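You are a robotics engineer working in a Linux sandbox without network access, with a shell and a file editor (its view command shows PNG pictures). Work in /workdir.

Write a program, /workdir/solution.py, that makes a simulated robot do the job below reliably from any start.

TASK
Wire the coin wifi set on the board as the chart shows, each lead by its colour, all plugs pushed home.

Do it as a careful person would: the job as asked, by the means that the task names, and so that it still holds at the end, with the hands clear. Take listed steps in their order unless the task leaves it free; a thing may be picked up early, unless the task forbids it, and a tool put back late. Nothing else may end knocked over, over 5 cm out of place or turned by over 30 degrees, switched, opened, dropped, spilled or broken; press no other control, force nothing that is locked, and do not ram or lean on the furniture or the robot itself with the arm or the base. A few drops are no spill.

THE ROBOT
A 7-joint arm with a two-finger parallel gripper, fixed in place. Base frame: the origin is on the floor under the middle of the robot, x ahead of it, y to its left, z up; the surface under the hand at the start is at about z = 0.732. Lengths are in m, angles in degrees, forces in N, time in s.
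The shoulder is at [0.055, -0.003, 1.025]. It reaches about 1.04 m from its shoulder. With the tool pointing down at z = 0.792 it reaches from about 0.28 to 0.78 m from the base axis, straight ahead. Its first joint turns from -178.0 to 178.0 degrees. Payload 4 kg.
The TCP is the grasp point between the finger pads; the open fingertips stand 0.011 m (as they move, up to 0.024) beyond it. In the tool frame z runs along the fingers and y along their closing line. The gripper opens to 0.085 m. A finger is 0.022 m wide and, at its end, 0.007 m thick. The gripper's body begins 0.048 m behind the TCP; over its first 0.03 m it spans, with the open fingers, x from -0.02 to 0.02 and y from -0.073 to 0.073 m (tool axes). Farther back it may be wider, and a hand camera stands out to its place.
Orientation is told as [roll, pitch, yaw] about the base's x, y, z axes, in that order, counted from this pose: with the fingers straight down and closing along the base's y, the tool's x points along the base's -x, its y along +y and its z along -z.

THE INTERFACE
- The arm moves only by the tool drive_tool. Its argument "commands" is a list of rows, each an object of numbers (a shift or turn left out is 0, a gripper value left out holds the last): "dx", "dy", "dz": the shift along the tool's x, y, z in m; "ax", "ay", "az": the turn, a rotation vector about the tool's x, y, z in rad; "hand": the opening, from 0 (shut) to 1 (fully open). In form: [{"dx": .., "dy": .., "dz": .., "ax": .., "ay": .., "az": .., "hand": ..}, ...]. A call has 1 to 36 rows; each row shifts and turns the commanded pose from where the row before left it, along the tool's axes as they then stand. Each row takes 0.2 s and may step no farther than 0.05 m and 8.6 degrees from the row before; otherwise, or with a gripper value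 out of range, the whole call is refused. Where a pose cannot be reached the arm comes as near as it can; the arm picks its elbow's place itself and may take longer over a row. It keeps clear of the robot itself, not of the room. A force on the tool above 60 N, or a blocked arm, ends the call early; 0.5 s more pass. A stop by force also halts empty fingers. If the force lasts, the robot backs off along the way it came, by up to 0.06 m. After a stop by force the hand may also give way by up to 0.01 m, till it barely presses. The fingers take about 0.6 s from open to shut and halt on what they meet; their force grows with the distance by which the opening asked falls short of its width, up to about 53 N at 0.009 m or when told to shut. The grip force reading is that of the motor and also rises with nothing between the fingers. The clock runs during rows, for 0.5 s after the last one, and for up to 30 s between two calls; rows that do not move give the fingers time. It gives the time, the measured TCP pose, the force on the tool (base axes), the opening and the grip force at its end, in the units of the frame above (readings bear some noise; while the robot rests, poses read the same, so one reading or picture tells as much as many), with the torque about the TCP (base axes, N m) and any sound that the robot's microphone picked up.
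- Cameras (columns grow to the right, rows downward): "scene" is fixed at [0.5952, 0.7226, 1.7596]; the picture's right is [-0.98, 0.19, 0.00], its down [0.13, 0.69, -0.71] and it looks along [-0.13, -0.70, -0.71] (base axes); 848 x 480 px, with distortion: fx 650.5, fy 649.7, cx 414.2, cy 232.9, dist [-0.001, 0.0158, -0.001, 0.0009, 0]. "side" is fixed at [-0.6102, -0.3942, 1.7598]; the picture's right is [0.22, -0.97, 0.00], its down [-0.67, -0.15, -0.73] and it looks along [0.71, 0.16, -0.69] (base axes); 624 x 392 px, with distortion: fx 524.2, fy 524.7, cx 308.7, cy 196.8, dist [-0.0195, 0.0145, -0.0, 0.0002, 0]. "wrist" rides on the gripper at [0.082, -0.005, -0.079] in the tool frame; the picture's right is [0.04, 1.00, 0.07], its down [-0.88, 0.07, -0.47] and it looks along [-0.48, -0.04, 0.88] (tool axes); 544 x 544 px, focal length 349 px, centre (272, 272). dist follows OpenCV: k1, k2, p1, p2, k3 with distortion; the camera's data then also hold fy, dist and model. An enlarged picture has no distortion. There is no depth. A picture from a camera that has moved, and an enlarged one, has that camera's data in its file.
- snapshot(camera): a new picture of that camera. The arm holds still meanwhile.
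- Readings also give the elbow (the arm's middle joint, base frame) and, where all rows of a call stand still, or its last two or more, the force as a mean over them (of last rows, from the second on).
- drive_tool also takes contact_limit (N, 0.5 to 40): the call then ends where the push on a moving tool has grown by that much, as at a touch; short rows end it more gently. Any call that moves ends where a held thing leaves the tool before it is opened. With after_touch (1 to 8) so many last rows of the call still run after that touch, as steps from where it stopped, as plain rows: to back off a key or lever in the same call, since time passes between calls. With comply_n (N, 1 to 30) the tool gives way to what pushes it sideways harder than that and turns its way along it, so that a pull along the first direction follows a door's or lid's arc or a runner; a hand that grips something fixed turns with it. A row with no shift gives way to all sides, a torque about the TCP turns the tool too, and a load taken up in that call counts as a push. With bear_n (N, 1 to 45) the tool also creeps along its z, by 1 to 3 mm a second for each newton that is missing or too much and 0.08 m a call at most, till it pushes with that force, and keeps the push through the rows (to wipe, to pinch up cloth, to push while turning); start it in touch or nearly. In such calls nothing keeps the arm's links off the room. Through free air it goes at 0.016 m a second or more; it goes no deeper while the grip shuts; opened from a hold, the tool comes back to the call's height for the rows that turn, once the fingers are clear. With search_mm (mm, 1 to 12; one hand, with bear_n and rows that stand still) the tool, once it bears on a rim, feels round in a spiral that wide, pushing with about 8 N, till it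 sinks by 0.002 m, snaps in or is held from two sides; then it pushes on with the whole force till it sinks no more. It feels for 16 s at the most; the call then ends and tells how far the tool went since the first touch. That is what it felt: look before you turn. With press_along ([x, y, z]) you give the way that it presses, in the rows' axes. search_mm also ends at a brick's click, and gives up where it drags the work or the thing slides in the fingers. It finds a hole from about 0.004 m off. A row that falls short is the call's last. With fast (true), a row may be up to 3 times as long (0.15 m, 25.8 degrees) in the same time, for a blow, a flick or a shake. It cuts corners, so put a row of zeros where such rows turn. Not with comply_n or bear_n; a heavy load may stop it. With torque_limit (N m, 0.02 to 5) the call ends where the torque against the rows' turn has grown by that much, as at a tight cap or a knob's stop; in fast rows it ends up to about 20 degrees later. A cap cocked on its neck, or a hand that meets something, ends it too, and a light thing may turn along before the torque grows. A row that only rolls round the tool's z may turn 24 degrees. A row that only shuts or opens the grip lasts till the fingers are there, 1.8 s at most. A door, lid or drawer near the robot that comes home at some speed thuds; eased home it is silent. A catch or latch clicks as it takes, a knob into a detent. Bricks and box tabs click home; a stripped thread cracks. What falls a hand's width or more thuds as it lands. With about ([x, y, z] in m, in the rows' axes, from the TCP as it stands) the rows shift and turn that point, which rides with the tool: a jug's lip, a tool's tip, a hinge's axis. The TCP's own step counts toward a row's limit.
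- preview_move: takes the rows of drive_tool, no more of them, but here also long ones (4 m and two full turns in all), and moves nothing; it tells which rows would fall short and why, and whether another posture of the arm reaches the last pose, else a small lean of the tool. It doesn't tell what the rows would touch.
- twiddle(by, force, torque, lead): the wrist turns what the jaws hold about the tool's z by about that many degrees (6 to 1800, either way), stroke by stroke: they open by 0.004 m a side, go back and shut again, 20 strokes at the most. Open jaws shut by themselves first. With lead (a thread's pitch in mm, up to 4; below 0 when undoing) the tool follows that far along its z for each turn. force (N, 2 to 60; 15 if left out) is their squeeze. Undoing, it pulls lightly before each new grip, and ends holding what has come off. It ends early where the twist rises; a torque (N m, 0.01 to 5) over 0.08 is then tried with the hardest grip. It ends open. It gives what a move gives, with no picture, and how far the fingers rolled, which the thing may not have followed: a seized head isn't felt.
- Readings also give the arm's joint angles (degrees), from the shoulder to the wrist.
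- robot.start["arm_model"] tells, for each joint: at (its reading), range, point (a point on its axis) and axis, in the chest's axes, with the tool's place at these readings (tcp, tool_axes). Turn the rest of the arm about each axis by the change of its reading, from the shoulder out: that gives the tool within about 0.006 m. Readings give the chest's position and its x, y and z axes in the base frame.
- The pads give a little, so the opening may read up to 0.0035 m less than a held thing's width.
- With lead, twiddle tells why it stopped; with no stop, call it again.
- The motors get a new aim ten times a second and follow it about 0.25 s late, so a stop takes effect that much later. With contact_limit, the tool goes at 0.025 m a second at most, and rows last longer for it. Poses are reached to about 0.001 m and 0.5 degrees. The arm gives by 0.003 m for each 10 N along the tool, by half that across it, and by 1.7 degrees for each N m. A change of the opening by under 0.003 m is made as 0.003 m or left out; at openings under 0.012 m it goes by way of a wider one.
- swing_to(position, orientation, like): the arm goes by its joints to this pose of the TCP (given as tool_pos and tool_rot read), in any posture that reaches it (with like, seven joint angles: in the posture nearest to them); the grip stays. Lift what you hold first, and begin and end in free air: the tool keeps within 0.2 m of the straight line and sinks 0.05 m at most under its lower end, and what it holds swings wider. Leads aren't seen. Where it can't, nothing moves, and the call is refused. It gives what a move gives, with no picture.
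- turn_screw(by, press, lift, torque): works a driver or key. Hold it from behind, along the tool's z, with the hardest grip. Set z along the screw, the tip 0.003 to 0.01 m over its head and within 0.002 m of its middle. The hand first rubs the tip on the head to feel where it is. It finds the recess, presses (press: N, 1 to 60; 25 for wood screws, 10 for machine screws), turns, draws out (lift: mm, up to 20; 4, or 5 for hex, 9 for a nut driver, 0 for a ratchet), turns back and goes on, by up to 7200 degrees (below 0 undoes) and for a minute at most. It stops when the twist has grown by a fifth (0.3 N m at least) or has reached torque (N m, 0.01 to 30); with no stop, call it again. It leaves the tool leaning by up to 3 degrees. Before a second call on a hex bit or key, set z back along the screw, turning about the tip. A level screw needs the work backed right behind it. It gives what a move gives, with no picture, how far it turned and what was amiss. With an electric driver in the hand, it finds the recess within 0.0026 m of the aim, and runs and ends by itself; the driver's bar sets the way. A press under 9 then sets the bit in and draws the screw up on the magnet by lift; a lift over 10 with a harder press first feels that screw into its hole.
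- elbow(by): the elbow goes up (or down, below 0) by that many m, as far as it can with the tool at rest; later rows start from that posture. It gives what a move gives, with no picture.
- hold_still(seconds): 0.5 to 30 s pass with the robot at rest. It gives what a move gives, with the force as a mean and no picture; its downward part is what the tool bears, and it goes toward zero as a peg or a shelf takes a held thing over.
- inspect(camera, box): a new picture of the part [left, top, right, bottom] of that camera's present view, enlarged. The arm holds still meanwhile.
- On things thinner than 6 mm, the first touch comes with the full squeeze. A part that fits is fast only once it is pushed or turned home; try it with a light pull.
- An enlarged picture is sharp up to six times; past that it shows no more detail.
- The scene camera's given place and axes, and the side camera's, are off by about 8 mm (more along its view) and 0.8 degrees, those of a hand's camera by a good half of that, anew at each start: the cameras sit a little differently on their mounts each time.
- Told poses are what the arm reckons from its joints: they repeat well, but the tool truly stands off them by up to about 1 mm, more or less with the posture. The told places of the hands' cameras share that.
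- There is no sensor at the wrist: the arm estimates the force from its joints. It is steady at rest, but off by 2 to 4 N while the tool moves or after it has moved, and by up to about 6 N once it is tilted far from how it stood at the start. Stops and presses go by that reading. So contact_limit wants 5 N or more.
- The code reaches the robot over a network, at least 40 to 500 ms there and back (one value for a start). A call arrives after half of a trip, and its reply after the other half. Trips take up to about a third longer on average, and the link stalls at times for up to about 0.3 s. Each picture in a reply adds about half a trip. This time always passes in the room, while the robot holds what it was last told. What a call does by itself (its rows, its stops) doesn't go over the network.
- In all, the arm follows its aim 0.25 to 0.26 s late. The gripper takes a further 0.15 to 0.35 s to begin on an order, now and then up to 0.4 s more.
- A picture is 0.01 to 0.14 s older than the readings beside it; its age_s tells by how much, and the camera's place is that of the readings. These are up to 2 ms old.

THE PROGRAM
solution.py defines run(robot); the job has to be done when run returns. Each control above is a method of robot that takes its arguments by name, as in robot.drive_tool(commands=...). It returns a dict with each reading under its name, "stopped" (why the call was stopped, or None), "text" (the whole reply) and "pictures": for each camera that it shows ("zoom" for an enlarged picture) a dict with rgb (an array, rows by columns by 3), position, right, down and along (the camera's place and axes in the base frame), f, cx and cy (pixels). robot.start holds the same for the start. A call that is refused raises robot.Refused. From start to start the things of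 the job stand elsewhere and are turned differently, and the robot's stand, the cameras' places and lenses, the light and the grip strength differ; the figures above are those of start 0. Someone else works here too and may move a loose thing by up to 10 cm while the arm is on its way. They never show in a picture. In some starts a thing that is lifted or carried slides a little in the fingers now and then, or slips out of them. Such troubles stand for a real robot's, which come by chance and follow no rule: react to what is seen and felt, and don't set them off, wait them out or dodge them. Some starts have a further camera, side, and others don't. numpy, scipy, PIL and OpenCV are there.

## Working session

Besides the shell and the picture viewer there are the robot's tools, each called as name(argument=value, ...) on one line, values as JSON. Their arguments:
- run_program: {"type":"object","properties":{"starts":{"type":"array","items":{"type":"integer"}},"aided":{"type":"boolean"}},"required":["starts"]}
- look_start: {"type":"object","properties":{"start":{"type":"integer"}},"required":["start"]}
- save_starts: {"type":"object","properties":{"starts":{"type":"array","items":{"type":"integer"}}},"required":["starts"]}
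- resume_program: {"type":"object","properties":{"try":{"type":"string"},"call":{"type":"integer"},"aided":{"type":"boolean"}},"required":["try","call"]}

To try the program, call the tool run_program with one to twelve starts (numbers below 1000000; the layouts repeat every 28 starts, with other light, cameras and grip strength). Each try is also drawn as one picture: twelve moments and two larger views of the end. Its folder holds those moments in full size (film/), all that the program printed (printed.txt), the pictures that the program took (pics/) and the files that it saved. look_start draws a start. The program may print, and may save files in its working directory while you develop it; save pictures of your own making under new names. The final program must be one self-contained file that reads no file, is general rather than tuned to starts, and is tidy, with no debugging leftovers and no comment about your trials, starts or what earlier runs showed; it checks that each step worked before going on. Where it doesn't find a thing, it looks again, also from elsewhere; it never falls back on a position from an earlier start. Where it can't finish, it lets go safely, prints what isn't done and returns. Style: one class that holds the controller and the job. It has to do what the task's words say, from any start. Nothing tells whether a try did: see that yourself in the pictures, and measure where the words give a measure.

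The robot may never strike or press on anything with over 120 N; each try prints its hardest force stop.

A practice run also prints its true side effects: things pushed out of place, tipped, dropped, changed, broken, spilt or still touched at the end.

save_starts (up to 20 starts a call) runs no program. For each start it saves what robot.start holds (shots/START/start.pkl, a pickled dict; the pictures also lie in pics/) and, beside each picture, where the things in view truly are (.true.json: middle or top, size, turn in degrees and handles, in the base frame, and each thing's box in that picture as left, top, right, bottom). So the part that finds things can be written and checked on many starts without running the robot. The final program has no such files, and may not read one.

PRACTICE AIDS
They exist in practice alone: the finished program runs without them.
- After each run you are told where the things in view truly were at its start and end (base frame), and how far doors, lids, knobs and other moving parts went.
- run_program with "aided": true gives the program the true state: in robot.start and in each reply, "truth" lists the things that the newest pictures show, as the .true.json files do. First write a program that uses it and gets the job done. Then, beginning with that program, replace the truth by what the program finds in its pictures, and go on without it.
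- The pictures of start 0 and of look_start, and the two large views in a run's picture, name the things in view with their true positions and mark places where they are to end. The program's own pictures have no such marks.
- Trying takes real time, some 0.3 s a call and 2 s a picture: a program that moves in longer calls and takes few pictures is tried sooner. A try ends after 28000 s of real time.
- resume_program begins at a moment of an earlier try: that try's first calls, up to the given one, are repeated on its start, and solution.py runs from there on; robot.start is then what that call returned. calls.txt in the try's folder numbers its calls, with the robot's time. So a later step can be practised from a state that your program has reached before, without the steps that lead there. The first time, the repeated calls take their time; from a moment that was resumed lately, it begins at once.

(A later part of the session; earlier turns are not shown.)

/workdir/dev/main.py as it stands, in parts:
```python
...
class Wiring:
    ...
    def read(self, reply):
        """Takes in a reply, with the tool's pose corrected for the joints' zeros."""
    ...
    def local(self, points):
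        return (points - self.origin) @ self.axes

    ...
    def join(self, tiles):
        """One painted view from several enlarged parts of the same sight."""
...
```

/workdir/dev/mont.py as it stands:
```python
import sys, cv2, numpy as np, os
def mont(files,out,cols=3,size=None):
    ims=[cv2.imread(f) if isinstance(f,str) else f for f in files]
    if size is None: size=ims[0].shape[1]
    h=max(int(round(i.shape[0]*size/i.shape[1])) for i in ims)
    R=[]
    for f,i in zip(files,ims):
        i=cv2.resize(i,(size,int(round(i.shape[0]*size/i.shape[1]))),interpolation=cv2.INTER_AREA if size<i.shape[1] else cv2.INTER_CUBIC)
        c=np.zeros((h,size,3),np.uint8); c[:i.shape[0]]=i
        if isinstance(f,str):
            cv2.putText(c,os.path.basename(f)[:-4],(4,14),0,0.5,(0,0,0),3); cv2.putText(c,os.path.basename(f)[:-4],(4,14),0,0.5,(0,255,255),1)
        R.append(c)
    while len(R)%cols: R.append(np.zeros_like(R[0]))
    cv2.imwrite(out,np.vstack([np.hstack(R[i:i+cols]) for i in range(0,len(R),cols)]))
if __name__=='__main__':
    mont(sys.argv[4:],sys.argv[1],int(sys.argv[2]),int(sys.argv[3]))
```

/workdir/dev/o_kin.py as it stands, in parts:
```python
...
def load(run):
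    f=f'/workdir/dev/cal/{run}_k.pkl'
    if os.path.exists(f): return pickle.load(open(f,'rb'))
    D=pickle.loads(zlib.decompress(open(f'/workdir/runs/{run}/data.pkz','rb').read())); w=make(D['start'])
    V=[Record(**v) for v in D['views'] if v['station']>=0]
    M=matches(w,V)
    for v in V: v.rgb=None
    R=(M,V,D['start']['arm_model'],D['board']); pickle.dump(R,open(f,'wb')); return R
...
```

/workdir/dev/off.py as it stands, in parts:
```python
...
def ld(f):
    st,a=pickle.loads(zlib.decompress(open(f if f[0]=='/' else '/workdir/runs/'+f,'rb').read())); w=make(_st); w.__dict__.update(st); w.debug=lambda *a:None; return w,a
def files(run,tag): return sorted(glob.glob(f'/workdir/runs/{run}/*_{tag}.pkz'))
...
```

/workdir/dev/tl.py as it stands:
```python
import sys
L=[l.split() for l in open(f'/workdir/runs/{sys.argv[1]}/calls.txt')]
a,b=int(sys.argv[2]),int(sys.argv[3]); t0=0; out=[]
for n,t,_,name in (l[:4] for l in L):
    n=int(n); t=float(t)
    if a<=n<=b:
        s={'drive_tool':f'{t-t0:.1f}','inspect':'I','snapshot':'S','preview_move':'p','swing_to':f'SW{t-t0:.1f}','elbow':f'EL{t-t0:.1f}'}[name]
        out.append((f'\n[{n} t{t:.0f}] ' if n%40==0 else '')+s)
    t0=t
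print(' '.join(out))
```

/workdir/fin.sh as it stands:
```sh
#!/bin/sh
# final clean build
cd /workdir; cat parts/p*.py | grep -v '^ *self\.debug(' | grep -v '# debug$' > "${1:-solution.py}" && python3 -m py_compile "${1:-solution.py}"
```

```bash
cd /workdir && cat > solution.py <<'E'
def run(robot):
    s = robot.start
    print(" | ".join(l for l in s["text"].split("\n") if not l.startswith(("chest", "wrist_t", "grasp", "joints allow")))[:900])
    import cv2
    for cam in ("scene", "wrist"):
        cv2.imwrite(cam + ".png", robot.snapshot(camera=cam)["pictures"][cam]["rgb"][:, :, ::-1])
E
```

```text
(no output)
```

resume_program(try="027_start155", call=479)

```text
start 155: the program ran to its end; ended at 688 s after 2 calls; force stops 0; side effects: wifi red lead b is still touched; picture: runs/030_start155/film.png
truly, at the start (base frame, m): blue lead middle [0.47, -0.251, 0.729]; blue plug middle [0.57, -0.063, 0.731], turned -12.0 degrees; blue plug middle [0.296, -0.382, 0.731], turned 114.0 degrees; red lead middle [0.629, -0.071, 0.728]; red plug middle [0.676, 0.04, 0.73], turned 13.0 degrees; red plug middle [0.562, -0.183, 0.73], turned 152.0 degrees; yellow lead middle [0.436, -0.245, 0.73]; yellow plug middle [0.459, -0.076, 0.732], turned 1.0 degrees; yellow plug middle [0.354, -0.4, 0.731], turned 145.0 degrees; orange lead middle [0.532, -0.032, 0.729]; orange plug middle [0.619, 0.129, 0.731], turned -46.0 degrees; orange plug middle [0.411, -0.138, 0.73], turned 84.0 degrees; white lead middle [0.443, -0.337, 0.728]; white plug middle [0.533, -0.241, 0.729], turned -43.0 degrees; white plug middle [0.377, -0.444, 0.729], turned 159.0 degrees; green lead middle [0.56, 0.029, 0.728]
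truly, at the end (base frame, m): blue lead middle [0.472, -0.25, 0.729]; blue plug middle [0.571, -0.059, 0.731], turned -11.0 degrees; blue plug middle [0.297, -0.382, 0.731], turned 111.0 degrees; red lead middle [0.723, -0.09, 0.805]; red plug middle [0.632, -0.113, 0.742], turned 164.0 degrees; red plug middle [0.743, -0.042, 0.795], turned 72.0 degrees; yellow lead middle [0.426, -0.244, 0.732]; yellow plug middle [0.478, -0.079, 0.731], turned -8.0 degrees; yellow plug middle [0.353, -0.399, 0.735], turned 142.0 degrees; orange lead middle [0.532, -0.031, 0.729]; orange plug middle [0.619, 0.129, 0.731], turned -46.0 degrees; orange plug middle [0.409, -0.139, 0.73], turned 86.0 degrees; white lead middle [0.688, -0.192, 0.835]; white plug middle [0.686, -0.133, 0.788], turned 58.0 degrees; white plug middle [0.654, -0.246, 0.777], turned -123.0 degrees; green lead middle [0.554, 0.031, 0.728]
time: 687.1 | tool_pos: [0.723, -0.0281, 0.8074] | tool_rot: [-0.1, 59.9, 147.1] | wrist_force: [1.2, -0.5, -1.8] | gripper_width: 0.0108 | joint angles: [45.9, 67.5, 49.4, 105.8, -32.6, -16.2, -33.8] | elbow: [0.337, 0.275, 1.1821]
```

resume_program(try="027_start155", call=837)

```text
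start 155: the program ran to its end; ended at 1211 s after 2 calls; force stops 0; side effects: none; picture: runs/031_start155/film.png
truly, at the start (base frame, m): blue lead middle [0.47, -0.251, 0.729]; blue plug middle [0.57, -0.063, 0.731], turned -12.0 degrees; blue plug middle [0.296, -0.382, 0.731], turned 114.0 degrees; red lead middle [0.629, -0.071, 0.728]; red plug middle [0.676, 0.04, 0.73], turned 13.0 degrees; red plug middle [0.562, -0.183, 0.73], turned 152.0 degrees; yellow lead middle [0.436, -0.245, 0.73]; yellow plug middle [0.459, -0.076, 0.732], turned 1.0 degrees; yellow plug middle [0.354, -0.4, 0.731], turned 145.0 degrees; orange lead middle [0.532, -0.032, 0.729]; orange plug middle [0.619, 0.129, 0.731], turned -46.0 degrees; orange plug middle [0.411, -0.138, 0.73], turned 84.0 degrees; white lead middle [0.443, -0.337, 0.728]; white plug middle [0.533, -0.241, 0.729], turned -43.0 degrees; white plug middle [0.377, -0.444, 0.729], turned 159.0 degrees; green lead middle [0.56, 0.029, 0.728]
truly, at the end (base frame, m): blue lead middle [0.473, -0.25, 0.729]; blue plug middle [0.589, -0.063, 0.731], turned -20.0 degrees; blue plug middle [0.297, -0.382, 0.731], turned 111.0 degrees; red lead middle [0.759, -0.074, 0.825]; red plug middle [0.708, -0.098, 0.788], turned 131.0 degrees; red plug middle [0.742, -0.04, 0.778], turned 71.0 degrees; yellow lead middle [0.496, -0.192, 0.73]; yellow plug middle [0.571, -0.032, 0.731], turned -28.0 degrees; yellow plug middle [0.402, -0.332, 0.735], turned 118.0 degrees; orange lead middle [0.655, -0.278, 0.831]; orange plug middle [0.571, -0.375, 0.776], turned 166.0 degrees; orange plug middle [0.663, -0.168, 0.788], turned 48.0 degrees; white lead middle [0.69, -0.192, 0.831]; white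 plug middle [0.686, -0.133, 0.788], turned 58.0 degrees; white plug middle [0.654, -0.247, 0.777], turned -123.0 degrees; green lead middle [0.582, -0.328, 0.811]
time: 1210.7 | tool_pos: [0.4675, -0.3852, 0.9425] | tool_rot: [-13.5, 44.5, 133.7] | wrist_force: [1.2, -1.4, -1.6] | gripper_width: 0.0281 | joint angles: [-72.5, 25.9, -25.0, 119.9, 54.2, -10.0, -43.8] | elbow: [0.109, -0.175, 1.4051] | stops so far: 3
```

resume_program(try="027_start155", call=1166)

```text
start 155: the program ran to its end; ended at 1650 s after 2 calls; force stops 0; side effects: the hand isn't clear of wifi yellow lead a; picture: runs/032_start155/film.png
truly, at the start (base frame, m): blue lead middle [0.47, -0.251, 0.729]; blue plug middle [0.57, -0.063, 0.731], turned -12.0 degrees; blue plug middle [0.296, -0.382, 0.731], turned 114.0 degrees; red lead middle [0.629, -0.071, 0.728]; red plug middle [0.676, 0.04, 0.73], turned 13.0 degrees; red plug middle [0.562, -0.183, 0.73], turned 152.0 degrees; yellow lead middle [0.436, -0.245, 0.73]; yellow plug middle [0.459, -0.076, 0.732], turned 1.0 degrees; yellow plug middle [0.354, -0.4, 0.731], turned 145.0 degrees; orange lead middle [0.532, -0.032, 0.729]; orange plug middle [0.619, 0.129, 0.731], turned -46.0 degrees; orange plug middle [0.411, -0.138, 0.73], turned 84.0 degrees; white lead middle [0.443, -0.337, 0.728]; white plug middle [0.533, -0.241, 0.729], turned -43.0 degrees; white plug middle [0.377, -0.444, 0.729], turned 159.0 degrees; green lead middle [0.56, 0.029, 0.728]
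truly, at the end (base frame, m): blue lead middle [0.473, -0.25, 0.729]; blue plug middle [0.59, -0.064, 0.731], turned -20.0 degrees; blue plug middle [0.297, -0.382, 0.731], turned 111.0 degrees; red lead middle [0.759, -0.074, 0.825]; red plug middle [0.708, -0.098, 0.788], turned 131.0 degrees; red plug middle [0.742, -0.04, 0.778], turned 71.0 degrees; yellow lead middle [0.496, -0.192, 0.73]; yellow plug middle [0.57, -0.031, 0.731], turned -27.0 degrees; yellow plug middle [0.402, -0.332, 0.735], turned 118.0 degrees; orange lead middle [0.656, -0.276, 0.828]; orange plug middle [0.663, -0.169, 0.788], turned 48.0 degrees; white lead middle [0.693, -0.192, 0.822]; white plug middle [0.686, -0.133, 0.788], turned 58.0 degrees; white plug middle [0.654, -0.247, 0.777], turned -123.0 degrees; green lead middle [0.582, -0.328, 0.811]; green plug middle [0.51, -0.399, 0.768], turned 78.0 degrees
time: 1649.3 | tool_pos: [0.5608, -0.0453, 0.7516] | tool_rot: [0.7, -20.9, 62.8] | wrist_force: [-0.6, -0.8, 1.8] | gripper_width: 0.0199 | joint angles: [-4.7, 48.9, 20.4, 101.2, -56.3, 44.9, -53.1] | elbow: [0.377, -0.032, 1.3001] | stops so far: 3 | stopped in row 6: the force on the tool changed by as much as was asked; the commanded pose now lies on the row's line, as far along as the tool got
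```

```bash
cd /workdir && sed -n '1159,1168p' runs/027_start155/calls.txt; wc -l runs/03[0-2]_start155/calls.txt; cd dev; python3 - <<'E'
import json,glob,os,numpy as np
np.set_printoptions(suppress=True,precision=3,linewidth=200)
run='027_start155'
C=[int(l.split()[0]) for l in open(f'/workdir/runs/{run}/calls.txt') if l.split()[-1] in('inspect','snapshot')]
N=sorted(int(os.path.basename(f).split('_')[0]) for f in glob.glob(f'/workdir/runs/{run}/pics/*.png')); N=[n for n in N if n>0]
print(len(C),len(N))
S=[f'/workdir/runs/{run}/pics/{n:03d}_zoom.png' for i,(c,n) in enumerate(zip(C,N)) if 700<c<1235 and c-C[i-1]>5 and C[i+1]-c>5]
print([(c,n) for i,(c,n) in enumerate(zip(C,N)) if 700<c<1235 and c-C[i-1]>5 and C[i+1]-c>5])
os.system('python3 mont.py /tmp/m.png 5 300 '+' '.join(S))
E
```

```text
1159 1627.8 s drive_tool
1160 1629.5 s drive_tool
1161 1630.5 s drive_tool
1162 1631.6 s drive_tool
1163 1632.6 s drive_tool
1164 1632.7 s inspect
1165 1634.4 s drive_tool
1166 1635.7 s drive_tool
1167 1645.5 s drive_tool
1168 1645.6 s preview_move
  481 runs/030_start155/calls.txt
  839 runs/031_start155/calls.txt
 1168 runs/032_start155/calls.txt
 2488 total
364 364
[(725, 777), (739, 792), (801, 855), (811, 865), (908, 964), (918, 974), (978, 1035), (990, 1048), (1039, 1098), (1048, 1107), (1109, 1169), (1164, 1225), (1207, 1268), (1218, 1280)]
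```

View /tmp/m.png

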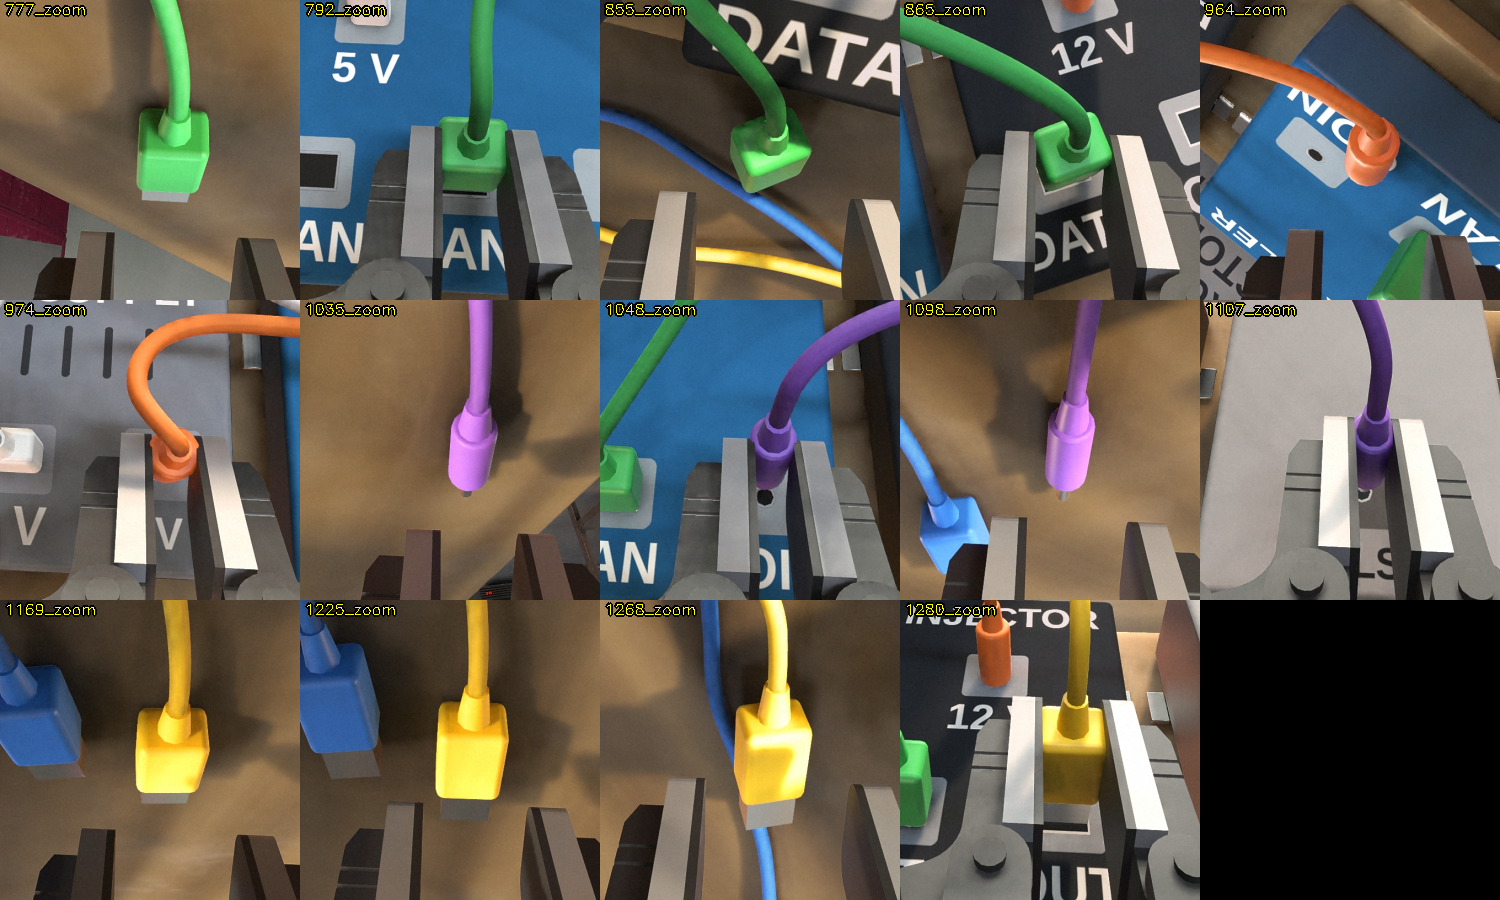

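```bash
cd /workdir && python3 - <<'E'
import numpy as np
def T(r): 
    L=[l.split() for l in open(f'runs/{r}_start155/calls.txt')]; return np.diff([0]+[float(l[1]) for l in L]),[l[3] for l in L]
a,n=T('027')
for r in('029','030','031','032'):
    b,m=T(r); k=len(b)-2
    print(r,[(i+1,n[i][:2],round(a[i],1).item(),round(b[i],1).item()) for i in range(k) if abs(a[i]-b[i])>0.35][:40])
E
grep -h "SW\|swing" /dev/null; for r in runs/02[0-8]_start*; do python3 dev/tl.py $(basename $r) 1 9999 | tr ' ' '\n' | grep SW; done | sed 's/SW//' | python3 -c "
import sys,numpy as np
x=np.array([float(l) for l in sys.stdin]); print(len(x),np.histogram(x,[0,1,3,4,5,6,7,8,10,12,15,30]))"; ls -d runs/02[0-8]_start* | wc -l
```

```text
029 []
030 []
031 [(720, 'dr', 1.2, 1.6), (745, 'dr', 0.8, 1.6), (768, 'dr', 2.0, 2.8), (775, 'sw', 10.1, 10.8), (824, 'dr', 0.9, 1.4), (836, 'dr', 3.0, 1.1)]
032 [(837, 'dr', 6.0, 6.6), (843, 'dr', 2.6, 3.4), (851, 'dr', 2.8, 7.3), (855, 'dr', 2.1, 3.0), (859, 'dr', 2.9, 2.2), (862, 'sw', 4.3, 9.9), (937, 'dr', 1.4, 3.1), (1013, 'dr', 3.5, 4.0), (1067, 'dr', 2.0, 1.6), (1114, 'dr', 1.4, 1.9), (1166, 'dr', 1.3, 1.9)]
909 (array([  0,   0,  74, 371, 214,  85,  24,  52,  44,  39,   6]), array([ 0,  1,  3,  4,  5,  6,  7,  8, 10, 12, 15, 30]))
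69
```

```bash
cd /workdir; cat solution.py
```

```text
def run(robot):
    s = robot.start
    print(" | ".join(l for l in s["text"].split("\n") if not l.startswith(("chest", "wrist_t", "grasp", "joints allow")))[:900])
    import cv2
    for cam in ("scene", "wrist"):
        cv2.imwrite(cam + ".png", robot.snapshot(camera=cam)["pictures"][cam]["rgb"][:, :, ::-1])
```

resume_program(try="029_start155", call=775)

```text
start 155: the program ran to its end; ended at 1135 s after 2 calls; force stops 0; side effects: none; picture: runs/033_start155/film.png
truly, at the start (base frame, m): blue lead middle [0.47, -0.251, 0.729]; blue plug middle [0.57, -0.063, 0.731], turned -12.0 degrees; blue plug middle [0.296, -0.382, 0.731], turned 114.0 degrees; red lead middle [0.629, -0.071, 0.728]; red plug middle [0.676, 0.04, 0.73], turned 13.0 degrees; red plug middle [0.562, -0.183, 0.73], turned 152.0 degrees; yellow lead middle [0.436, -0.245, 0.73]; yellow plug middle [0.459, -0.076, 0.732], turned 1.0 degrees; yellow plug middle [0.354, -0.4, 0.731], turned 145.0 degrees; orange lead middle [0.532, -0.032, 0.729]; orange plug middle [0.619, 0.129, 0.731], turned -46.0 degrees; orange plug middle [0.411, -0.138, 0.73], turned 84.0 degrees; white lead middle [0.443, -0.337, 0.728]; white plug middle [0.533, -0.241, 0.729], turned -43.0 degrees; white plug middle [0.377, -0.444, 0.729], turned 159.0 degrees; green lead middle [0.56, 0.029, 0.728]
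truly, at the end (base frame, m): blue lead middle [0.473, -0.25, 0.729]; blue plug middle [0.589, -0.063, 0.731], turned -20.0 degrees; blue plug middle [0.297, -0.382, 0.731], turned 111.0 degrees; red lead middle [0.759, -0.074, 0.825]; red plug middle [0.708, -0.098, 0.788], turned 131.0 degrees; red plug middle [0.742, -0.04, 0.778], turned 71.0 degrees; yellow lead middle [0.496, -0.192, 0.73]; yellow plug middle [0.571, -0.032, 0.731], turned -28.0 degrees; yellow plug middle [0.402, -0.332, 0.735], turned 118.0 degrees; orange lead middle [0.655, -0.278, 0.831]; orange plug middle [0.571, -0.375, 0.776], turned 166.0 degrees; orange plug middle [0.663, -0.168, 0.788], turned 48.0 degrees; white lead middle [0.69, -0.192, 0.831]; white plug middle [0.686, -0.133, 0.788], turned 58.0 degrees; white plug middle [0.654, -0.247, 0.777], turned -123.0 degrees; green lead middle [0.582, -0.292, 0.804]
time: 1134.2 | tool_pos: [0.4901, -0.321, 1.0797] | tool_rot: [2.7, -8.4, 145.0] | wrist_force: [1.6, 0.0, 0.7] | gripper_width: 0.0244 | joint angles: [-35.2, 39.8, 0.2, 43.3, 2.8, 105.2, 1.1] | elbow: [0.277, -0.16, 1.3481]
```

```bash
cd /workdir; cat > dev/cmp.py <<'E'
import numpy as np,sys
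def T(r): 
    L=[l.split() for l in open(f'/workdir/runs/{r}_start155/calls.txt')]; return np.diff([0]+[float(l[1]) for l in L]),[l[3] for l in L]
a,n=T('027')
for r in sys.argv[1:]:
    b,m=T(r); k=len(b)-2
    print(r,[(i+1,n[i][:2],round(a[i],1).item(),round(b[i],1).item()) for i in range(k) if abs(a[i]-b[i])>0.35][:40])
E
python3 dev/cmp.py 033; python3 dev/tl.py 027_start155 798 838;  python3 dev/tl.py 031_start155 798 838; ls -la --time-style=full-iso runs/0{29,30,31,32,33}_start155/{calls.txt,solution.py} | cut -c30-
```

```text
033 [(720, 'dr', 1.2, 1.6), (745, 'dr', 0.8, 1.6), (768, 'dr', 2.0, 2.8), (775, 'sw', 10.1, 10.8)]
1.0 1.0 
[800 t1155] 1.0 I 1.7 1.0 1.4 0.8 1.6 p 1.4 6.5 7.4 I 1.1 0.8 0.8 0.9 0.8 0.9 0.8 0.8 2.0 1.0 1.5 1.3 0.9 0.7 0.9 0.8 0.8 0.8 0.9 0.8 0.8 0.9 0.8 2.2 3.0 6.0 p
1.1 1.0 
[800 t1157] 1.0 I 1.7 1.0 1.4 0.8 1.6 p 1.4 6.5 7.5 I 1.1 0.8 0.8 0.8 0.8 0.8 0.8 0.9 1.8 1.0 1.5 1.3 1.4 0.8 0.8 0.8 0.8 0.8 0.9 0.8 0.8 0.9 0.8 2.1 1.1 6.1 S
9 1970-01-01 00:00:00.000000000 +0000 runs/029_start155/calls.txt
2 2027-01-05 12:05:41.275063748 +0000 runs/029_start155/solution.py
4 1970-01-01 00:00:00.000000000 +0000 runs/030_start155/calls.txt
3 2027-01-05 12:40:07.046734752 +0000 runs/030_start155/solution.py
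5 1970-01-01 00:00:00.000000000 +0000 runs/031_start155/calls.txt
3 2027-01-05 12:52:59.079598062 +0000 runs/031_start155/solution.py
9 1970-01-01 00:00:00.000000000 +0000 runs/032_start155/calls.txt
3 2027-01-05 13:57:00.817398475 +0000 runs/032_start155/solution.py
0 1970-01-01 00:00:00.000000000 +0000 runs/033_start155/calls.txt
3 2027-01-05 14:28:51.537118987 +0000 runs/033_start155/solution.py
```

resume_program(try="027_start155", call=823)

```text
start 155: the program ran to its end; ended at 1193 s after 2 calls; force stops 0; side effects: wifi green lead a is still touched; picture: runs/034_start155/film.png
truly, at the start (base frame, m): blue lead middle [0.47, -0.251, 0.729]; blue plug middle [0.57, -0.063, 0.731], turned -12.0 degrees; blue plug middle [0.296, -0.382, 0.731], turned 114.0 degrees; red lead middle [0.629, -0.071, 0.728]; red plug middle [0.676, 0.04, 0.73], turned 13.0 degrees; red plug middle [0.562, -0.183, 0.73], turned 152.0 degrees; yellow lead middle [0.436, -0.245, 0.73]; yellow plug middle [0.459, -0.076, 0.732], turned 1.0 degrees; yellow plug middle [0.354, -0.4, 0.731], turned 145.0 degrees; orange lead middle [0.532, -0.032, 0.729]; orange plug middle [0.619, 0.129, 0.731], turned -46.0 degrees; orange plug middle [0.411, -0.138, 0.73], turned 84.0 degrees; white lead middle [0.443, -0.337, 0.728]; white plug middle [0.533, -0.241, 0.729], turned -43.0 degrees; white plug middle [0.377, -0.444, 0.729], turned 159.0 degrees; green lead middle [0.56, 0.029, 0.728]
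truly, at the end (base frame, m): blue lead middle [0.473, -0.25, 0.729]; blue plug middle [0.589, -0.063, 0.731], turned -20.0 degrees; blue plug middle [0.297, -0.382, 0.731], turned 111.0 degrees; red lead middle [0.759, -0.074, 0.825]; red plug middle [0.708, -0.098, 0.788], turned 131.0 degrees; red plug middle [0.742, -0.04, 0.778], turned 71.0 degrees; yellow lead middle [0.496, -0.192, 0.73]; yellow plug middle [0.571, -0.032, 0.731], turned -28.0 degrees; yellow plug middle [0.402, -0.332, 0.735], turned 118.0 degrees; orange lead middle [0.655, -0.278, 0.831]; orange plug middle [0.571, -0.375, 0.776], turned 166.0 degrees; orange plug middle [0.663, -0.168, 0.788], turned 48.0 degrees; white lead middle [0.69, -0.192, 0.831]; white plug middle [0.686, -0.133, 0.788], turned 58.0 degrees; white plug middle [0.654, -0.247, 0.777], turned -123.0 degrees; green lead middle [0.565, -0.326, 0.831]
time: 1192.4 | tool_pos: [0.4956, -0.3868, 0.8096] | tool_rot: [-7.1, 44.3, 135.5] | wrist_force: [2.9, 2.9, -0.2] | gripper_width: 0.0151 | joint angles: [-42.5, 42.8, 4.9, 122.3, 20.7, -31.2, -19.2] | elbow: [0.268, -0.198, 1.3331] | stops so far: 2 | stopped in row 1: the arm was blocked (hand on something outside); the commanded pose is now the measured one
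```

```bash
cd /workdir; python3 dev/cmp.py 034; python3 dev/mont.py /tmp/m.png 2 700 runs/034_start155/scene.png runs/034_start155/wrist.png; grep -B1 -A3 regrip runs/02[0-8]_*/log.txt | grep -v "wiggle\|survey" | cut -c6-260 | head -70
```

```text
034 [(775, 'sw', 10.1, 12.9)]
026_start146/log.txt-617 t860 press 1.3:2 3.0:5 3.6:6 5.2:8 6.4:14 7.0:14 7.1:20 9.1:20 9.2:24 9.4:27 12.1:27 12.2:31 12.2:36 14.1:38 14.0:44 14.0:48 top [-0.5 -0.4 -0.6 -1.2] end [-0.4  1.  -1.5  2.8] 0
026_start146/log.txt:621 t865 regrip 0.0147
026_start146/log.txt-627 t869 heard drive_tool snap
026_start146/log.txt-632 t876 press 7.8:6 7.9:11 7.9:15 7.8:20 10.4:17 10.4:21 top [0.2 0.1 2.1 0.1] end [0.1 1.  1.3 1.3] 2

026_start150/log.txt-1176 t1910 press 0.8:1 1.5:5 2.2:8 4.2:9 5.1:12 6.1:15 6.1:18 8.4:17 8.3:21 8.5:26 11.9:23 11.8:28 11.8:30 11.9:34 12.9:39 12.9:43 12.9:48 top [-1.  -0.6 -2.7 -1.6] end [-0.5  0.9 -4.   1.6] 1
026_start150/log.txt:1182 t1918 regrip 0.0144
026_start150/log.txt-1188 t1923 heard drive_tool snap
026_start150/log.txt-1193 t1931 press 8.3:5 8.4:8 8.4:12 8.3:17 10.2:17 10.2:18 top [ 0.2  0.3 -1.6  1.9] end [0.  0.9 1.3 3.3] 2

028_start161/log.txt-187 t281 press 0.4:4 1.6:6 1.7:11 1.8:14 2.2:19 3.8:17 3.7:22 3.8:26 6.4:26 6.3:30 6.4:36 10.7:34 top [-0.  -1.9  0.6 -2.3] end [-0.2 -0.6 -1.5 -4.1] 3
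028_start161/log.txt:191 t288 regrip 0.0148
028_start161/log.txt-205 t306 press 8.6:5 8.7:9 8.6:14 8.7:18 10.1:21 10.2:25 10.9:28 top [-0.6 -0.7 -0.  -1.2] end [-0.6 -0.  -1.7 -1.2] 2
028_start161/log.txt:211 t315 regrip 0.0148
028_start161/log.txt-213 t316 heard drive_tool snap
028_start161/log.txt-215 t319 press 8.7:5 8.7:8 top [-0.  -0.3  1.3 -1.6] end [-0.1  0.  -0.8 -0.9] 3
028_start161/log.txt-218 t331 SEATED white
```

View /tmp/m.png

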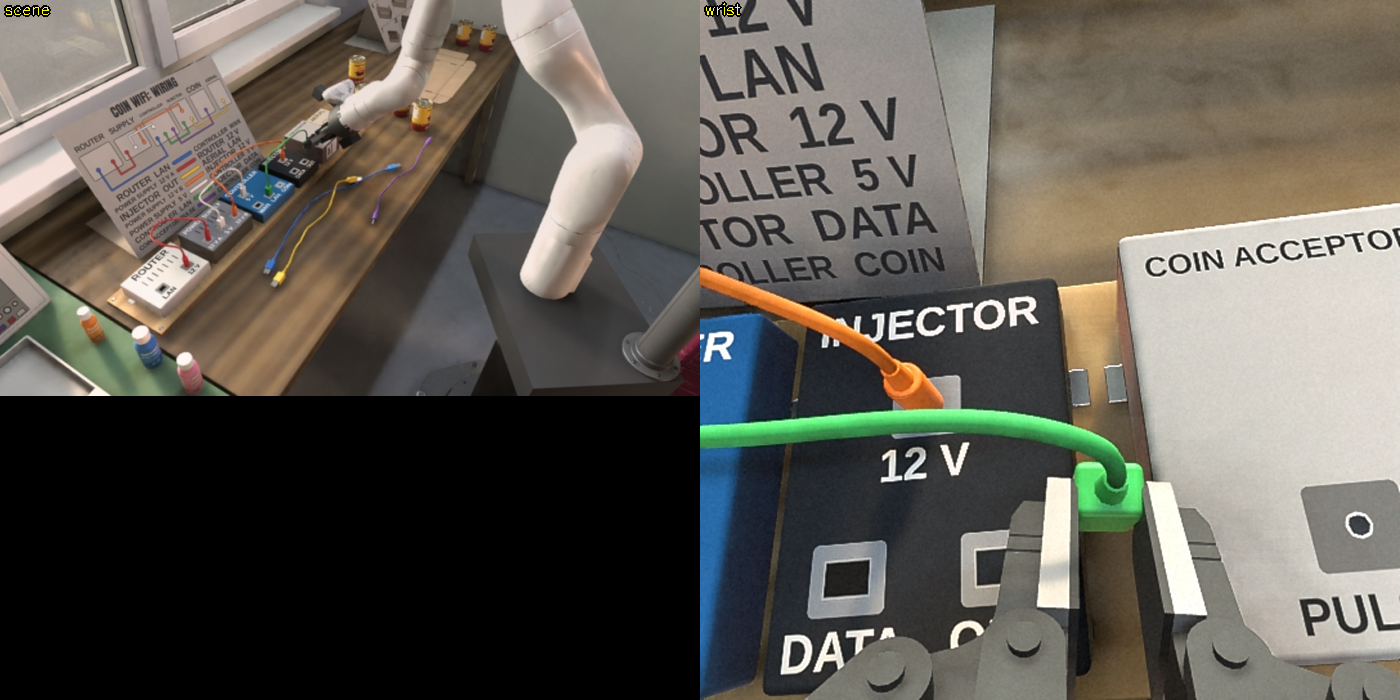

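```bash
cd /workdir && ls runs/034_start155/pics runs/033_start155/pics | head -20; cd dev; python3 - <<'E'
import json,glob,os,numpy as np
from scipy.spatial.transform import Rotation as Ro
np.set_printoptions(suppress=True,precision=4,linewidth=200)
run='027_start155'
C=[int(l.split()[0]) for l in open(f'/workdir/runs/{run}/calls.txt') if l.split()[-1] in('inspect','snapshot')]
N=sorted(int(os.path.basename(f).split('_')[0]) for f in glob.glob(f'/workdir/runs/{run}/pics/*.png')); N=[n for n in N if n>0]
def T(f):
    j=json.load(open(f)); M=np.eye(4); M[:3,:3]=Ro.from_matrix(np.stack([j['right'],j['down'],j['along']],1)).as_matrix(); M[:3,3]=j['position']; return M
def O(c): return T(glob.glob(f'/workdir/runs/{run}/pics/{N[C.index(c)]:03d}_*.json')[0])
def last(r): return T(sorted(glob.glob(f'/workdir/runs/{r}_start155/pics/*wrist.json'))[-1])
def show(n,M): print(n,M[:3,3],np.degrees(Ro.from_matrix(M[:3,:3]).as_rotvec()))
print([c for c in C if 765<c<815])
for c in (773,777,781,785,788,791,801,811): print(c,O(c)[:3,3],O(c)[:3,2])
show('033 end vs orig 777',np.linalg.inv(O(777))@last('033'))
show('034 end vs orig 811',np.linalg.inv(O(811))@last('034'))
D=last('034')@np.linalg.inv(O(811)); show('world',D)
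for c in (777,781,785,788,791,801): show(f'offset seen at {c}',np.linalg.inv(O(c))@D@O(c))
E
```

```text
runs/033_start155/pics:
833_scene.json
833_scene.png
834_wrist.json
834_wrist.png

runs/034_start155/pics:
884_scene.json
884_scene.png
885_wrist.json
885_wrist.png
[773, 774, 777, 778, 781, 782, 785, 788, 791, 801, 811]
773 [ 0.4999 -0.1394  1.1438] [-0.2717 -0.2186 -0.9372]
777 [ 0.5702 -0.3641  1.1444] [-0.4146  0.2684 -0.8695]
781 [ 0.3365 -0.3919  1.1451] [ 0.091   0.344  -0.9345]
785 [ 0.452  -0.3985  1.0458] [-0.017   0.4122 -0.9109]
788 [ 0.4212 -0.2458  1.0473] [ 0.0931 -0.0638 -0.9936]
791 [ 0.5735 -0.2137  1.0475] [-0.3772 -0.1506 -0.9138]
801 [ 0.5693 -0.3504  0.8612] [-0.3157  0.3901 -0.865 ]
811 [ 0.5366 -0.3127  0.9219] [ 0.2661 -0.2915 -0.9188]
033 end vs orig 777 [0.001  0.0001 0.0007] [-0.335  -0.3303 -0.0993]
034 end vs orig 811 [ 0.0823 -0.0314  0.0136] [-0.809  -9.6199 -9.9249]
world [-0.0491 -0.143  -0.0166] [ 3.5838 -3.4279 12.927 ]
offset seen at 777 [ 0.0943 -0.013  -0.0027] [  0.9747   2.1293 -13.6461]
offset seen at 781 [ 0.1288 -0.0485 -0.0308] [ -3.588   -3.3968 -12.934 ]
offset seen at 785 [ 0.0988 -0.03   -0.031 ] [ -3.6465  -1.6891 -13.2495]
offset seen at 788 [ 0.1286 -0.0148  0.0078] [  0.8062  -6.3208 -12.2922]
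offset seen at 791 [0.1032 0.0057 0.0339] [  5.249   -2.0398 -12.6486]
offset seen at 801 [ 0.0712  0.007  -0.0151] [ -1.6425   1.6381 -13.6499]
```

resume_program(try="027_start155", call=809)

```text
start 155: the program ran to its end; ended at 1173 s after 2 calls; force stops 0; side effects: wifi green lead a is still touched; picture: runs/035_start155/film.png
truly, at the start (base frame, m): blue lead middle [0.47, -0.251, 0.729]; blue plug middle [0.57, -0.063, 0.731], turned -12.0 degrees; blue plug middle [0.296, -0.382, 0.731], turned 114.0 degrees; red lead middle [0.629, -0.071, 0.728]; red plug middle [0.676, 0.04, 0.73], turned 13.0 degrees; red plug middle [0.562, -0.183, 0.73], turned 152.0 degrees; yellow lead middle [0.436, -0.245, 0.73]; yellow plug middle [0.459, -0.076, 0.732], turned 1.0 degrees; yellow plug middle [0.354, -0.4, 0.731], turned 145.0 degrees; orange lead middle [0.532, -0.032, 0.729]; orange plug middle [0.619, 0.129, 0.731], turned -46.0 degrees; orange plug middle [0.411, -0.138, 0.73], turned 84.0 degrees; white lead middle [0.443, -0.337, 0.728]; white plug middle [0.533, -0.241, 0.729], turned -43.0 degrees; white plug middle [0.377, -0.444, 0.729], turned 159.0 degrees; green lead middle [0.56, 0.029, 0.728]
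truly, at the end (base frame, m): blue lead middle [0.473, -0.25, 0.729]; blue plug middle [0.589, -0.063, 0.731], turned -20.0 degrees; blue plug middle [0.297, -0.382, 0.731], turned 111.0 degrees; red lead middle [0.759, -0.074, 0.825]; red plug middle [0.708, -0.098, 0.788], turned 131.0 degrees; red plug middle [0.742, -0.04, 0.778], turned 71.0 degrees; yellow lead middle [0.496, -0.192, 0.73]; yellow plug middle [0.571, -0.032, 0.731], turned -28.0 degrees; yellow plug middle [0.402, -0.332, 0.735], turned 118.0 degrees; orange lead middle [0.655, -0.278, 0.831]; orange plug middle [0.571, -0.375, 0.776], turned 166.0 degrees; orange plug middle [0.663, -0.168, 0.788], turned 48.0 degrees; white lead middle [0.69, -0.192, 0.831]; white plug middle [0.686, -0.133, 0.788], turned 58.0 degrees; white plug middle [0.654, -0.247, 0.777], turned -123.0 degrees; green lead middle [0.593, -0.282, 0.862]
time: 1172.4 | tool_pos: [0.5138, -0.2911, 0.872] | tool_rot: [9.0, 20.3, 132.4] | wrist_force: [1.0, -1.2, -0.5] | gripper_width: 0.0151 | joint angles: [1.9, 37.0, 38.6, 102.1, -12.9, 31.5, -11.7] | elbow: [0.317, 0.002, 1.3581]
```

```bash
cd /workdir; python3 dev/cmp.py 035; python3 dev/mont.py /tmp/m.png 2 600 runs/035_start155/scene.png runs/035_start155/wrist.png
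```

```text
035 [(775, 'sw', 10.1, 12.9)]
```

View /tmp/m.png

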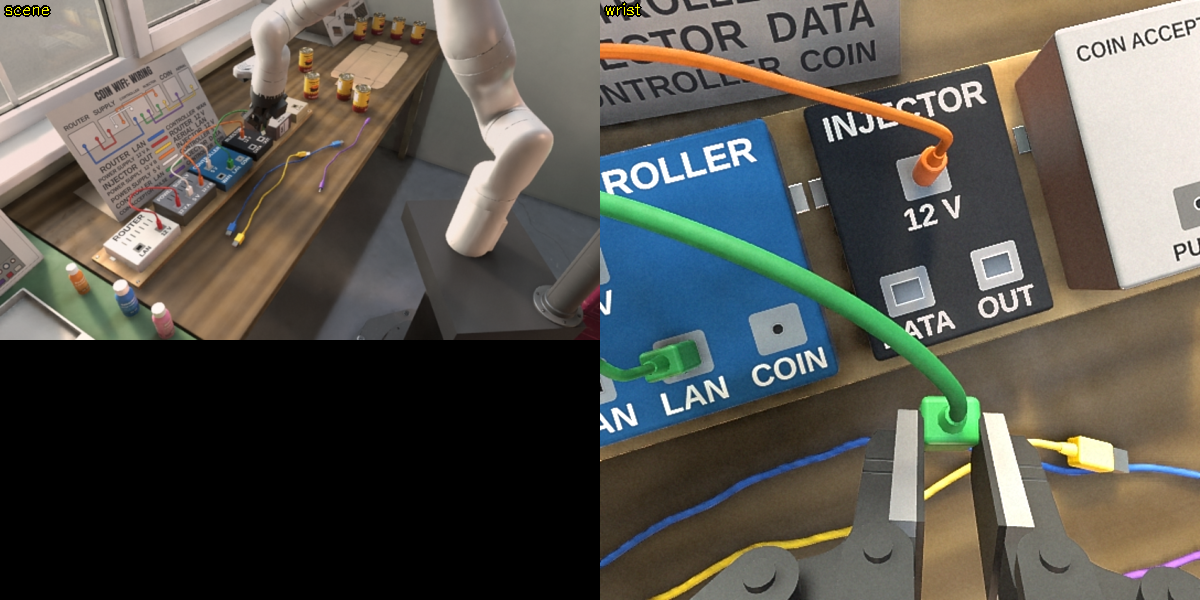

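```bash
cd /workdir; ./fin.sh; grep "REACH" runs/02[168]_*/log.txt | sed 's/runs.//; s/.log.txt//; s/(1 is at the shoulder)//' | cut -c1-200; ./lg 028_start151 1070 1084 200; cat > dev/o_trace.py <<'E'
from off import *
def trace(run):
    f=open(f'/workdir/runs/{run}/trace.pk','rb'); T=[]
    while True:
        try: T.append(pickle.load(f))
        except EOFError: return T
if __name__=='__main__':
    run=sys.argv[1]; w,_=ld(files(run,'state')[0])
    for n,name,kw,o in trace(run):
        if int(sys.argv[2])<=n<=int(sys.argv[3]) and name not in('inspect','snapshot'):
            w.read(o); print(n,name[:5],len(kw.get('commands',[])),kw.get('contact_limit',''),(w.local(w.p)*1000).round(),(w.R[:,2]@w.axes).round(2),(w.R[:,0]@w.axes).round(1),w.joints.round(),(w.force@w.axes).round(),round(w.width*1000,1),(o['stopped'] or '')[:50])
E
cd dev; python3 o_trace.py 028_start151 1070 1084;  python3 o_trace.py 028_start151 1444 1450
```

```text
021_start101:490 t798 REACH row 2 (row 2: joint 4 at its end ; short by 0.016 m and 0.0 degrees) [-43.1, 51.6, -35.6, 145.1, -5.2, -59.7, 34.3]
021_start101:954 t1563 REACH row 2 (row 2: joint 4 at its end ; short by 0.012 m and 0.0 degrees) [-54.3, 86.8, -85.5, 145.0, -38.3, -88.4, 84.4]
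021_start84:931 t1252 REACH row 1 (row 1: joint 4 at its end ; short by 0.011 m and 0.0 degrees) [-118.5, 106.5, -83.9, 145.0, -16.2, -66.1, 113.1]
021_start84:933 t1256 REACH row 1 (row 1: joint 4 at its end ; short by 0.027 m and 6.0 degrees) [-118.2, 105.2, -84.5, 145.1, -17.7, -66.4, 112.5]
021_start84:935 t1259 REACH row 1 [-113.3, 82.6, -63.5, 145.1, 2.2, -60.5, 78.2]
021_start84:936 t1260 REACH row 1 [-113.3, 82.6, -63.6, 145.0, 2.1, -60.5, 78.2]
021_start84:937 t1261 REACH row 1 (row 1: joint 4 at its end ; short by 0.028 m and 6.0 degrees) [-113.3, 82.6, -63.5, 145.0, 2.1, -60.5, 78.2]
021_start84:938 t1262 REACH row 1 [-110.6, 77.2, -57.6, 145.1, 7.7, -60.9, 69.0]
021_start84:1366 t1792 REACH row 2 (row 2: joint 4 at its end ; short by 0.01 m and 0.0 degrees) [-70.2, 63.8, -59.3, 144.9, -29.8, -75.2, 51.9]
021_start89:165 t266 REACH row 1 [-73.6, 65.9, -13.9, 62.4, -31.8, 80.6, 102.3]
021_start96:293 t429 REACH row 1 [-40.7, 69.2, -7.6, 54.1, -42.2, 95.8, 112.2]
021_start96:676 t1022 REACH row 1 [-49.5, 63.4, -6.8, 53.6, -29.5, 95.3, 121.2]
026_start137:202 t259 REACH row 2 (row 2: joint 4 at its end ; short by 0.018 m and 0.0 degrees) [-70.2, 87.9, -33.1, 1.2, -9.8, 105.8, 105.0]
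026_start137:203 t262 REACH row 2 (row 2: joint 4 at its end ; short by 0.031 m and 0.0 degrees) [-70.6, 83.4, -32.6, 2.3, -11.2, 107.7, 102.3]
026_start142:599 t870 REACH row 1 [-20.8, 68.8, 9.4, 45.6, 32.2, 79.2, -113.7]
026_start144:861 t1394 REACH row 1 [-126.9, 80.8, -55.9, 78.0, -65.8, 8.2, 140.2]
026_start144:1075 t1720 REACH row 1 (row 1: the arm can't take that pose from this posture; short by 0.0 m and 3.0 degrees) [-14.5, 59.3, 19.3, 110.6, -7.0, -46.9, -18.2]
026_start145:909 t1398 REACH row 1 [-102.1, 64.8, -1.3, 92.2, 57.5, -57.3, -19.5]
026_start148:535 t843 REACH row 1 [-44.5, 63.8, -15.5, 52.1, -22.5, 93.8, 111.3]
028_start155:456 t676 REACH row 1 [-47.6, 73.9, -4.4, 43.4, -46.8, 87.2, 103.5]
028_start159:981 t1377 REACH row 1 (row 1: joint 4, 5 at its end ; short by 0.023 m and 0.0 degrees) [-50.5, 69.5, -13.3, 145.0, 175.0, 107.1, -170.0]
028_start159:982 t1379 REACH row 1 (row 1: joint 4, 5 at its end ; short by 0.03 m and 6.0 degrees) [-53.9, 69.7, -18.0, 145.0, 175.3, 106.5, -165.4]
028_start159:983 t1380 REACH row 1 (row 1: joint 4, 5 at its end ; short by 0.035 m and 7.0 degrees) [-55.7, 70.0, -20.5, 144.9, 175.4, 106.2, -162.9]
028_start160:741 t1119 REACH row 1 [-29.3, 71.2, 20.3, 47.7, 29.0, 73.6, -110.3]
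028_start160:1006 t1483 REACH row 1 [-55.7, 66.1, 15.0, 32.0, 15.3, 110.9, -117.0]
028_start165:203 t244 REACH row 1 (row 1: joint 4 at its end ; short by 0.029 m and 0.0 degrees) [-71.2, 86.4, -32.4, 1.2, -10.6, 107.1, 104.7]
028_start165:803 t1122 REACH row 1 [-84.6, 64.3, -8.4, 118.3, 30.6, -73.2, 7.9]
1078 rake [260 -81.5 11.7] [-1.4 0.2 0.7]
1079 raked [260.4 -87.1 11.9] [-1.2 -0.6 1.5]
1080 STOP drive_tool  5: the force on the tool passed its limit at 60 N [-94.1, 49.4, -17.0, 109.0, 30.5, -9.3, 90.3]
1080 raked [259.8 -98.9 11.4] [-3.1 0.3 0.1]
1081 raked [260.1 -98.4 42.7] [0.2 1.5 -0.6]
1083 SETBACK blue its plug did not lie so that it could be taken
1070 drive 3  [-189. -198.  203.] [-0.14  0.58 -0.81] [-0.5  0.7  0.6] [  6.  22.  35. 119. -12.   8.  10.] [ 0.  0. -1.] 0.0 
1072 drive 14  [259. -92. 190.] [ 0.    0.58 -0.82] [-1.  0.  0.] [-108.   37.  -40.  100.   26.   18.   94.] [ 1. -2. -2.] 0.0 
1073 drive 5 10 [259. -91.  47.] [-0.    0.58 -0.82] [-1.  0.  0.] [-95.  49. -21. 105.  30.  -4.  90.] [ 2. -2.  0.] 0.0 
1074 drive 2 10 [261. -91.  48.] [ 0.01  0.57 -0.82] [-1.  0. -0.] [-95.  49. -20. 105.  30.  -3.  90.] [ 0. -1. -1.] 0.0 
1075 drive 2 10 [260. -91.  49.] [-0.01  0.57 -0.82] [-1. -0.  0.] [-96.  49. -22. 105.  31.  -3.  90.] [ 2. -0. -2.] 0.0 
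1076 drive 2 10 [260. -90.  48.] [ 0.    0.58 -0.82] [-1.  0. -0.] [-95.  49. -20. 105.  30.  -4.  90.] [ 1. -2. -3.] 0.0 
1077 drive 8 6 [260. -90.  34.] [ 0.    0.58 -0.82] [-1.  0. -0.] [-94.  50. -19. 105.  31.  -6.  90.] [ 1. -1.  1.] 0.0 stopped in row 7: the force on the tool changed by
1078 drive 1  [260. -90.  34.] [ 0.    0.58 -0.82] [-1.  0. -0.] [-94.  50. -19. 105.  31.  -6.  90.] [ 1. -1.  1.] 0.0 
1079 drive 2 12 [260. -96.  34.] [ 0.    0.58 -0.82] [-1.  0. -0.] [-94.  50. -18. 106.  31.  -7.  90.] [ 1. -0.  1.] 0.0 
1080 drive 10 12 [ 260. -108.   34.] [ 0.01  0.58 -0.81] [-1.  0. -0.] [-94.  49. -17. 109.  30.  -9.  90.] [ 2. -2.  0.] 10.9 stopped in row 5: the force on the tool passed its
1081 drive 8 12 [ 260. -107.   65.] [ 0.01  0.58 -0.81] [-1.  0. -0.] [-97.  46. -21. 109.  32.  -4.  89.] [-1. -1. -1.] 0.0 
1082 drive 3  [ 260. -107.   65.] [ 0.01  0.58 -0.81] [-1.  0. -0.] [-97.  46. -21. 109.  32.  -4.  89.] [-1. -1. -1.] 24.8 
1083 drive 5 8 [ 261. -107.  260.] [ 0.01  0.58 -0.81] [-1.  0. -0.] [-115.   32.  -50.   97.   25.   28.   95.] [ 1. -1.  0.] 24.8 
1444 drive 2 10 [-191.  -91.   49.] [-0.    0.57 -0.82] [1. 0. 0.] [  -7.   50.   26.  103.    4.    1. -129.] [ 2. -0. -3.] 0.0 
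1445 drive 8 6 [-190.  -90.   34.] [-0.    0.57 -0.82] [1. 0. 0.] [  -7.   52.   25.  103.    3.   -1. -129.] [ 0. -2.  0.] 0.0 stopped in row 7: the force on the tool changed by
1446 drive 1  [-190.  -90.   34.] [-0.    0.57 -0.82] [1. 0. 0.] [  -7.   52.   25.  103.    3.   -0. -129.] [ 0. -2. -0.] 0.0 
1447 drive 2 12 [-190.  -95.   34.] [-0.    0.57 -0.82] [ 1.  0. -0.] [  -6.   51.   26.  104.    2.   -1. -129.] [ 1. -1. -0.] 0.0 
1448 drive 11 12 [-190. -107.   36.] [ 0.    0.58 -0.81] [ 1. -0.  0.] [  -4.   51.   28.  106.    1.   -3. -129.] [ 1. -0. -1.] 8.3 stopped in row 5: the force on the tool passed its
1449 drive 8 12 [-190. -106.   67.] [ 0.    0.58 -0.82] [ 1. -0.  0.] [  -4.   47.   28.  106.    2.    1. -128.] [ 1. -2. -3.] 0.0 
1450 drive 3  [-190. -106.   67.] [ 0.    0.58 -0.82] [ 1. -0.  0.] [  -4.   47.   28.  106.    2.    1. -128.] [ 1. -2. -3.] 24.8 
```

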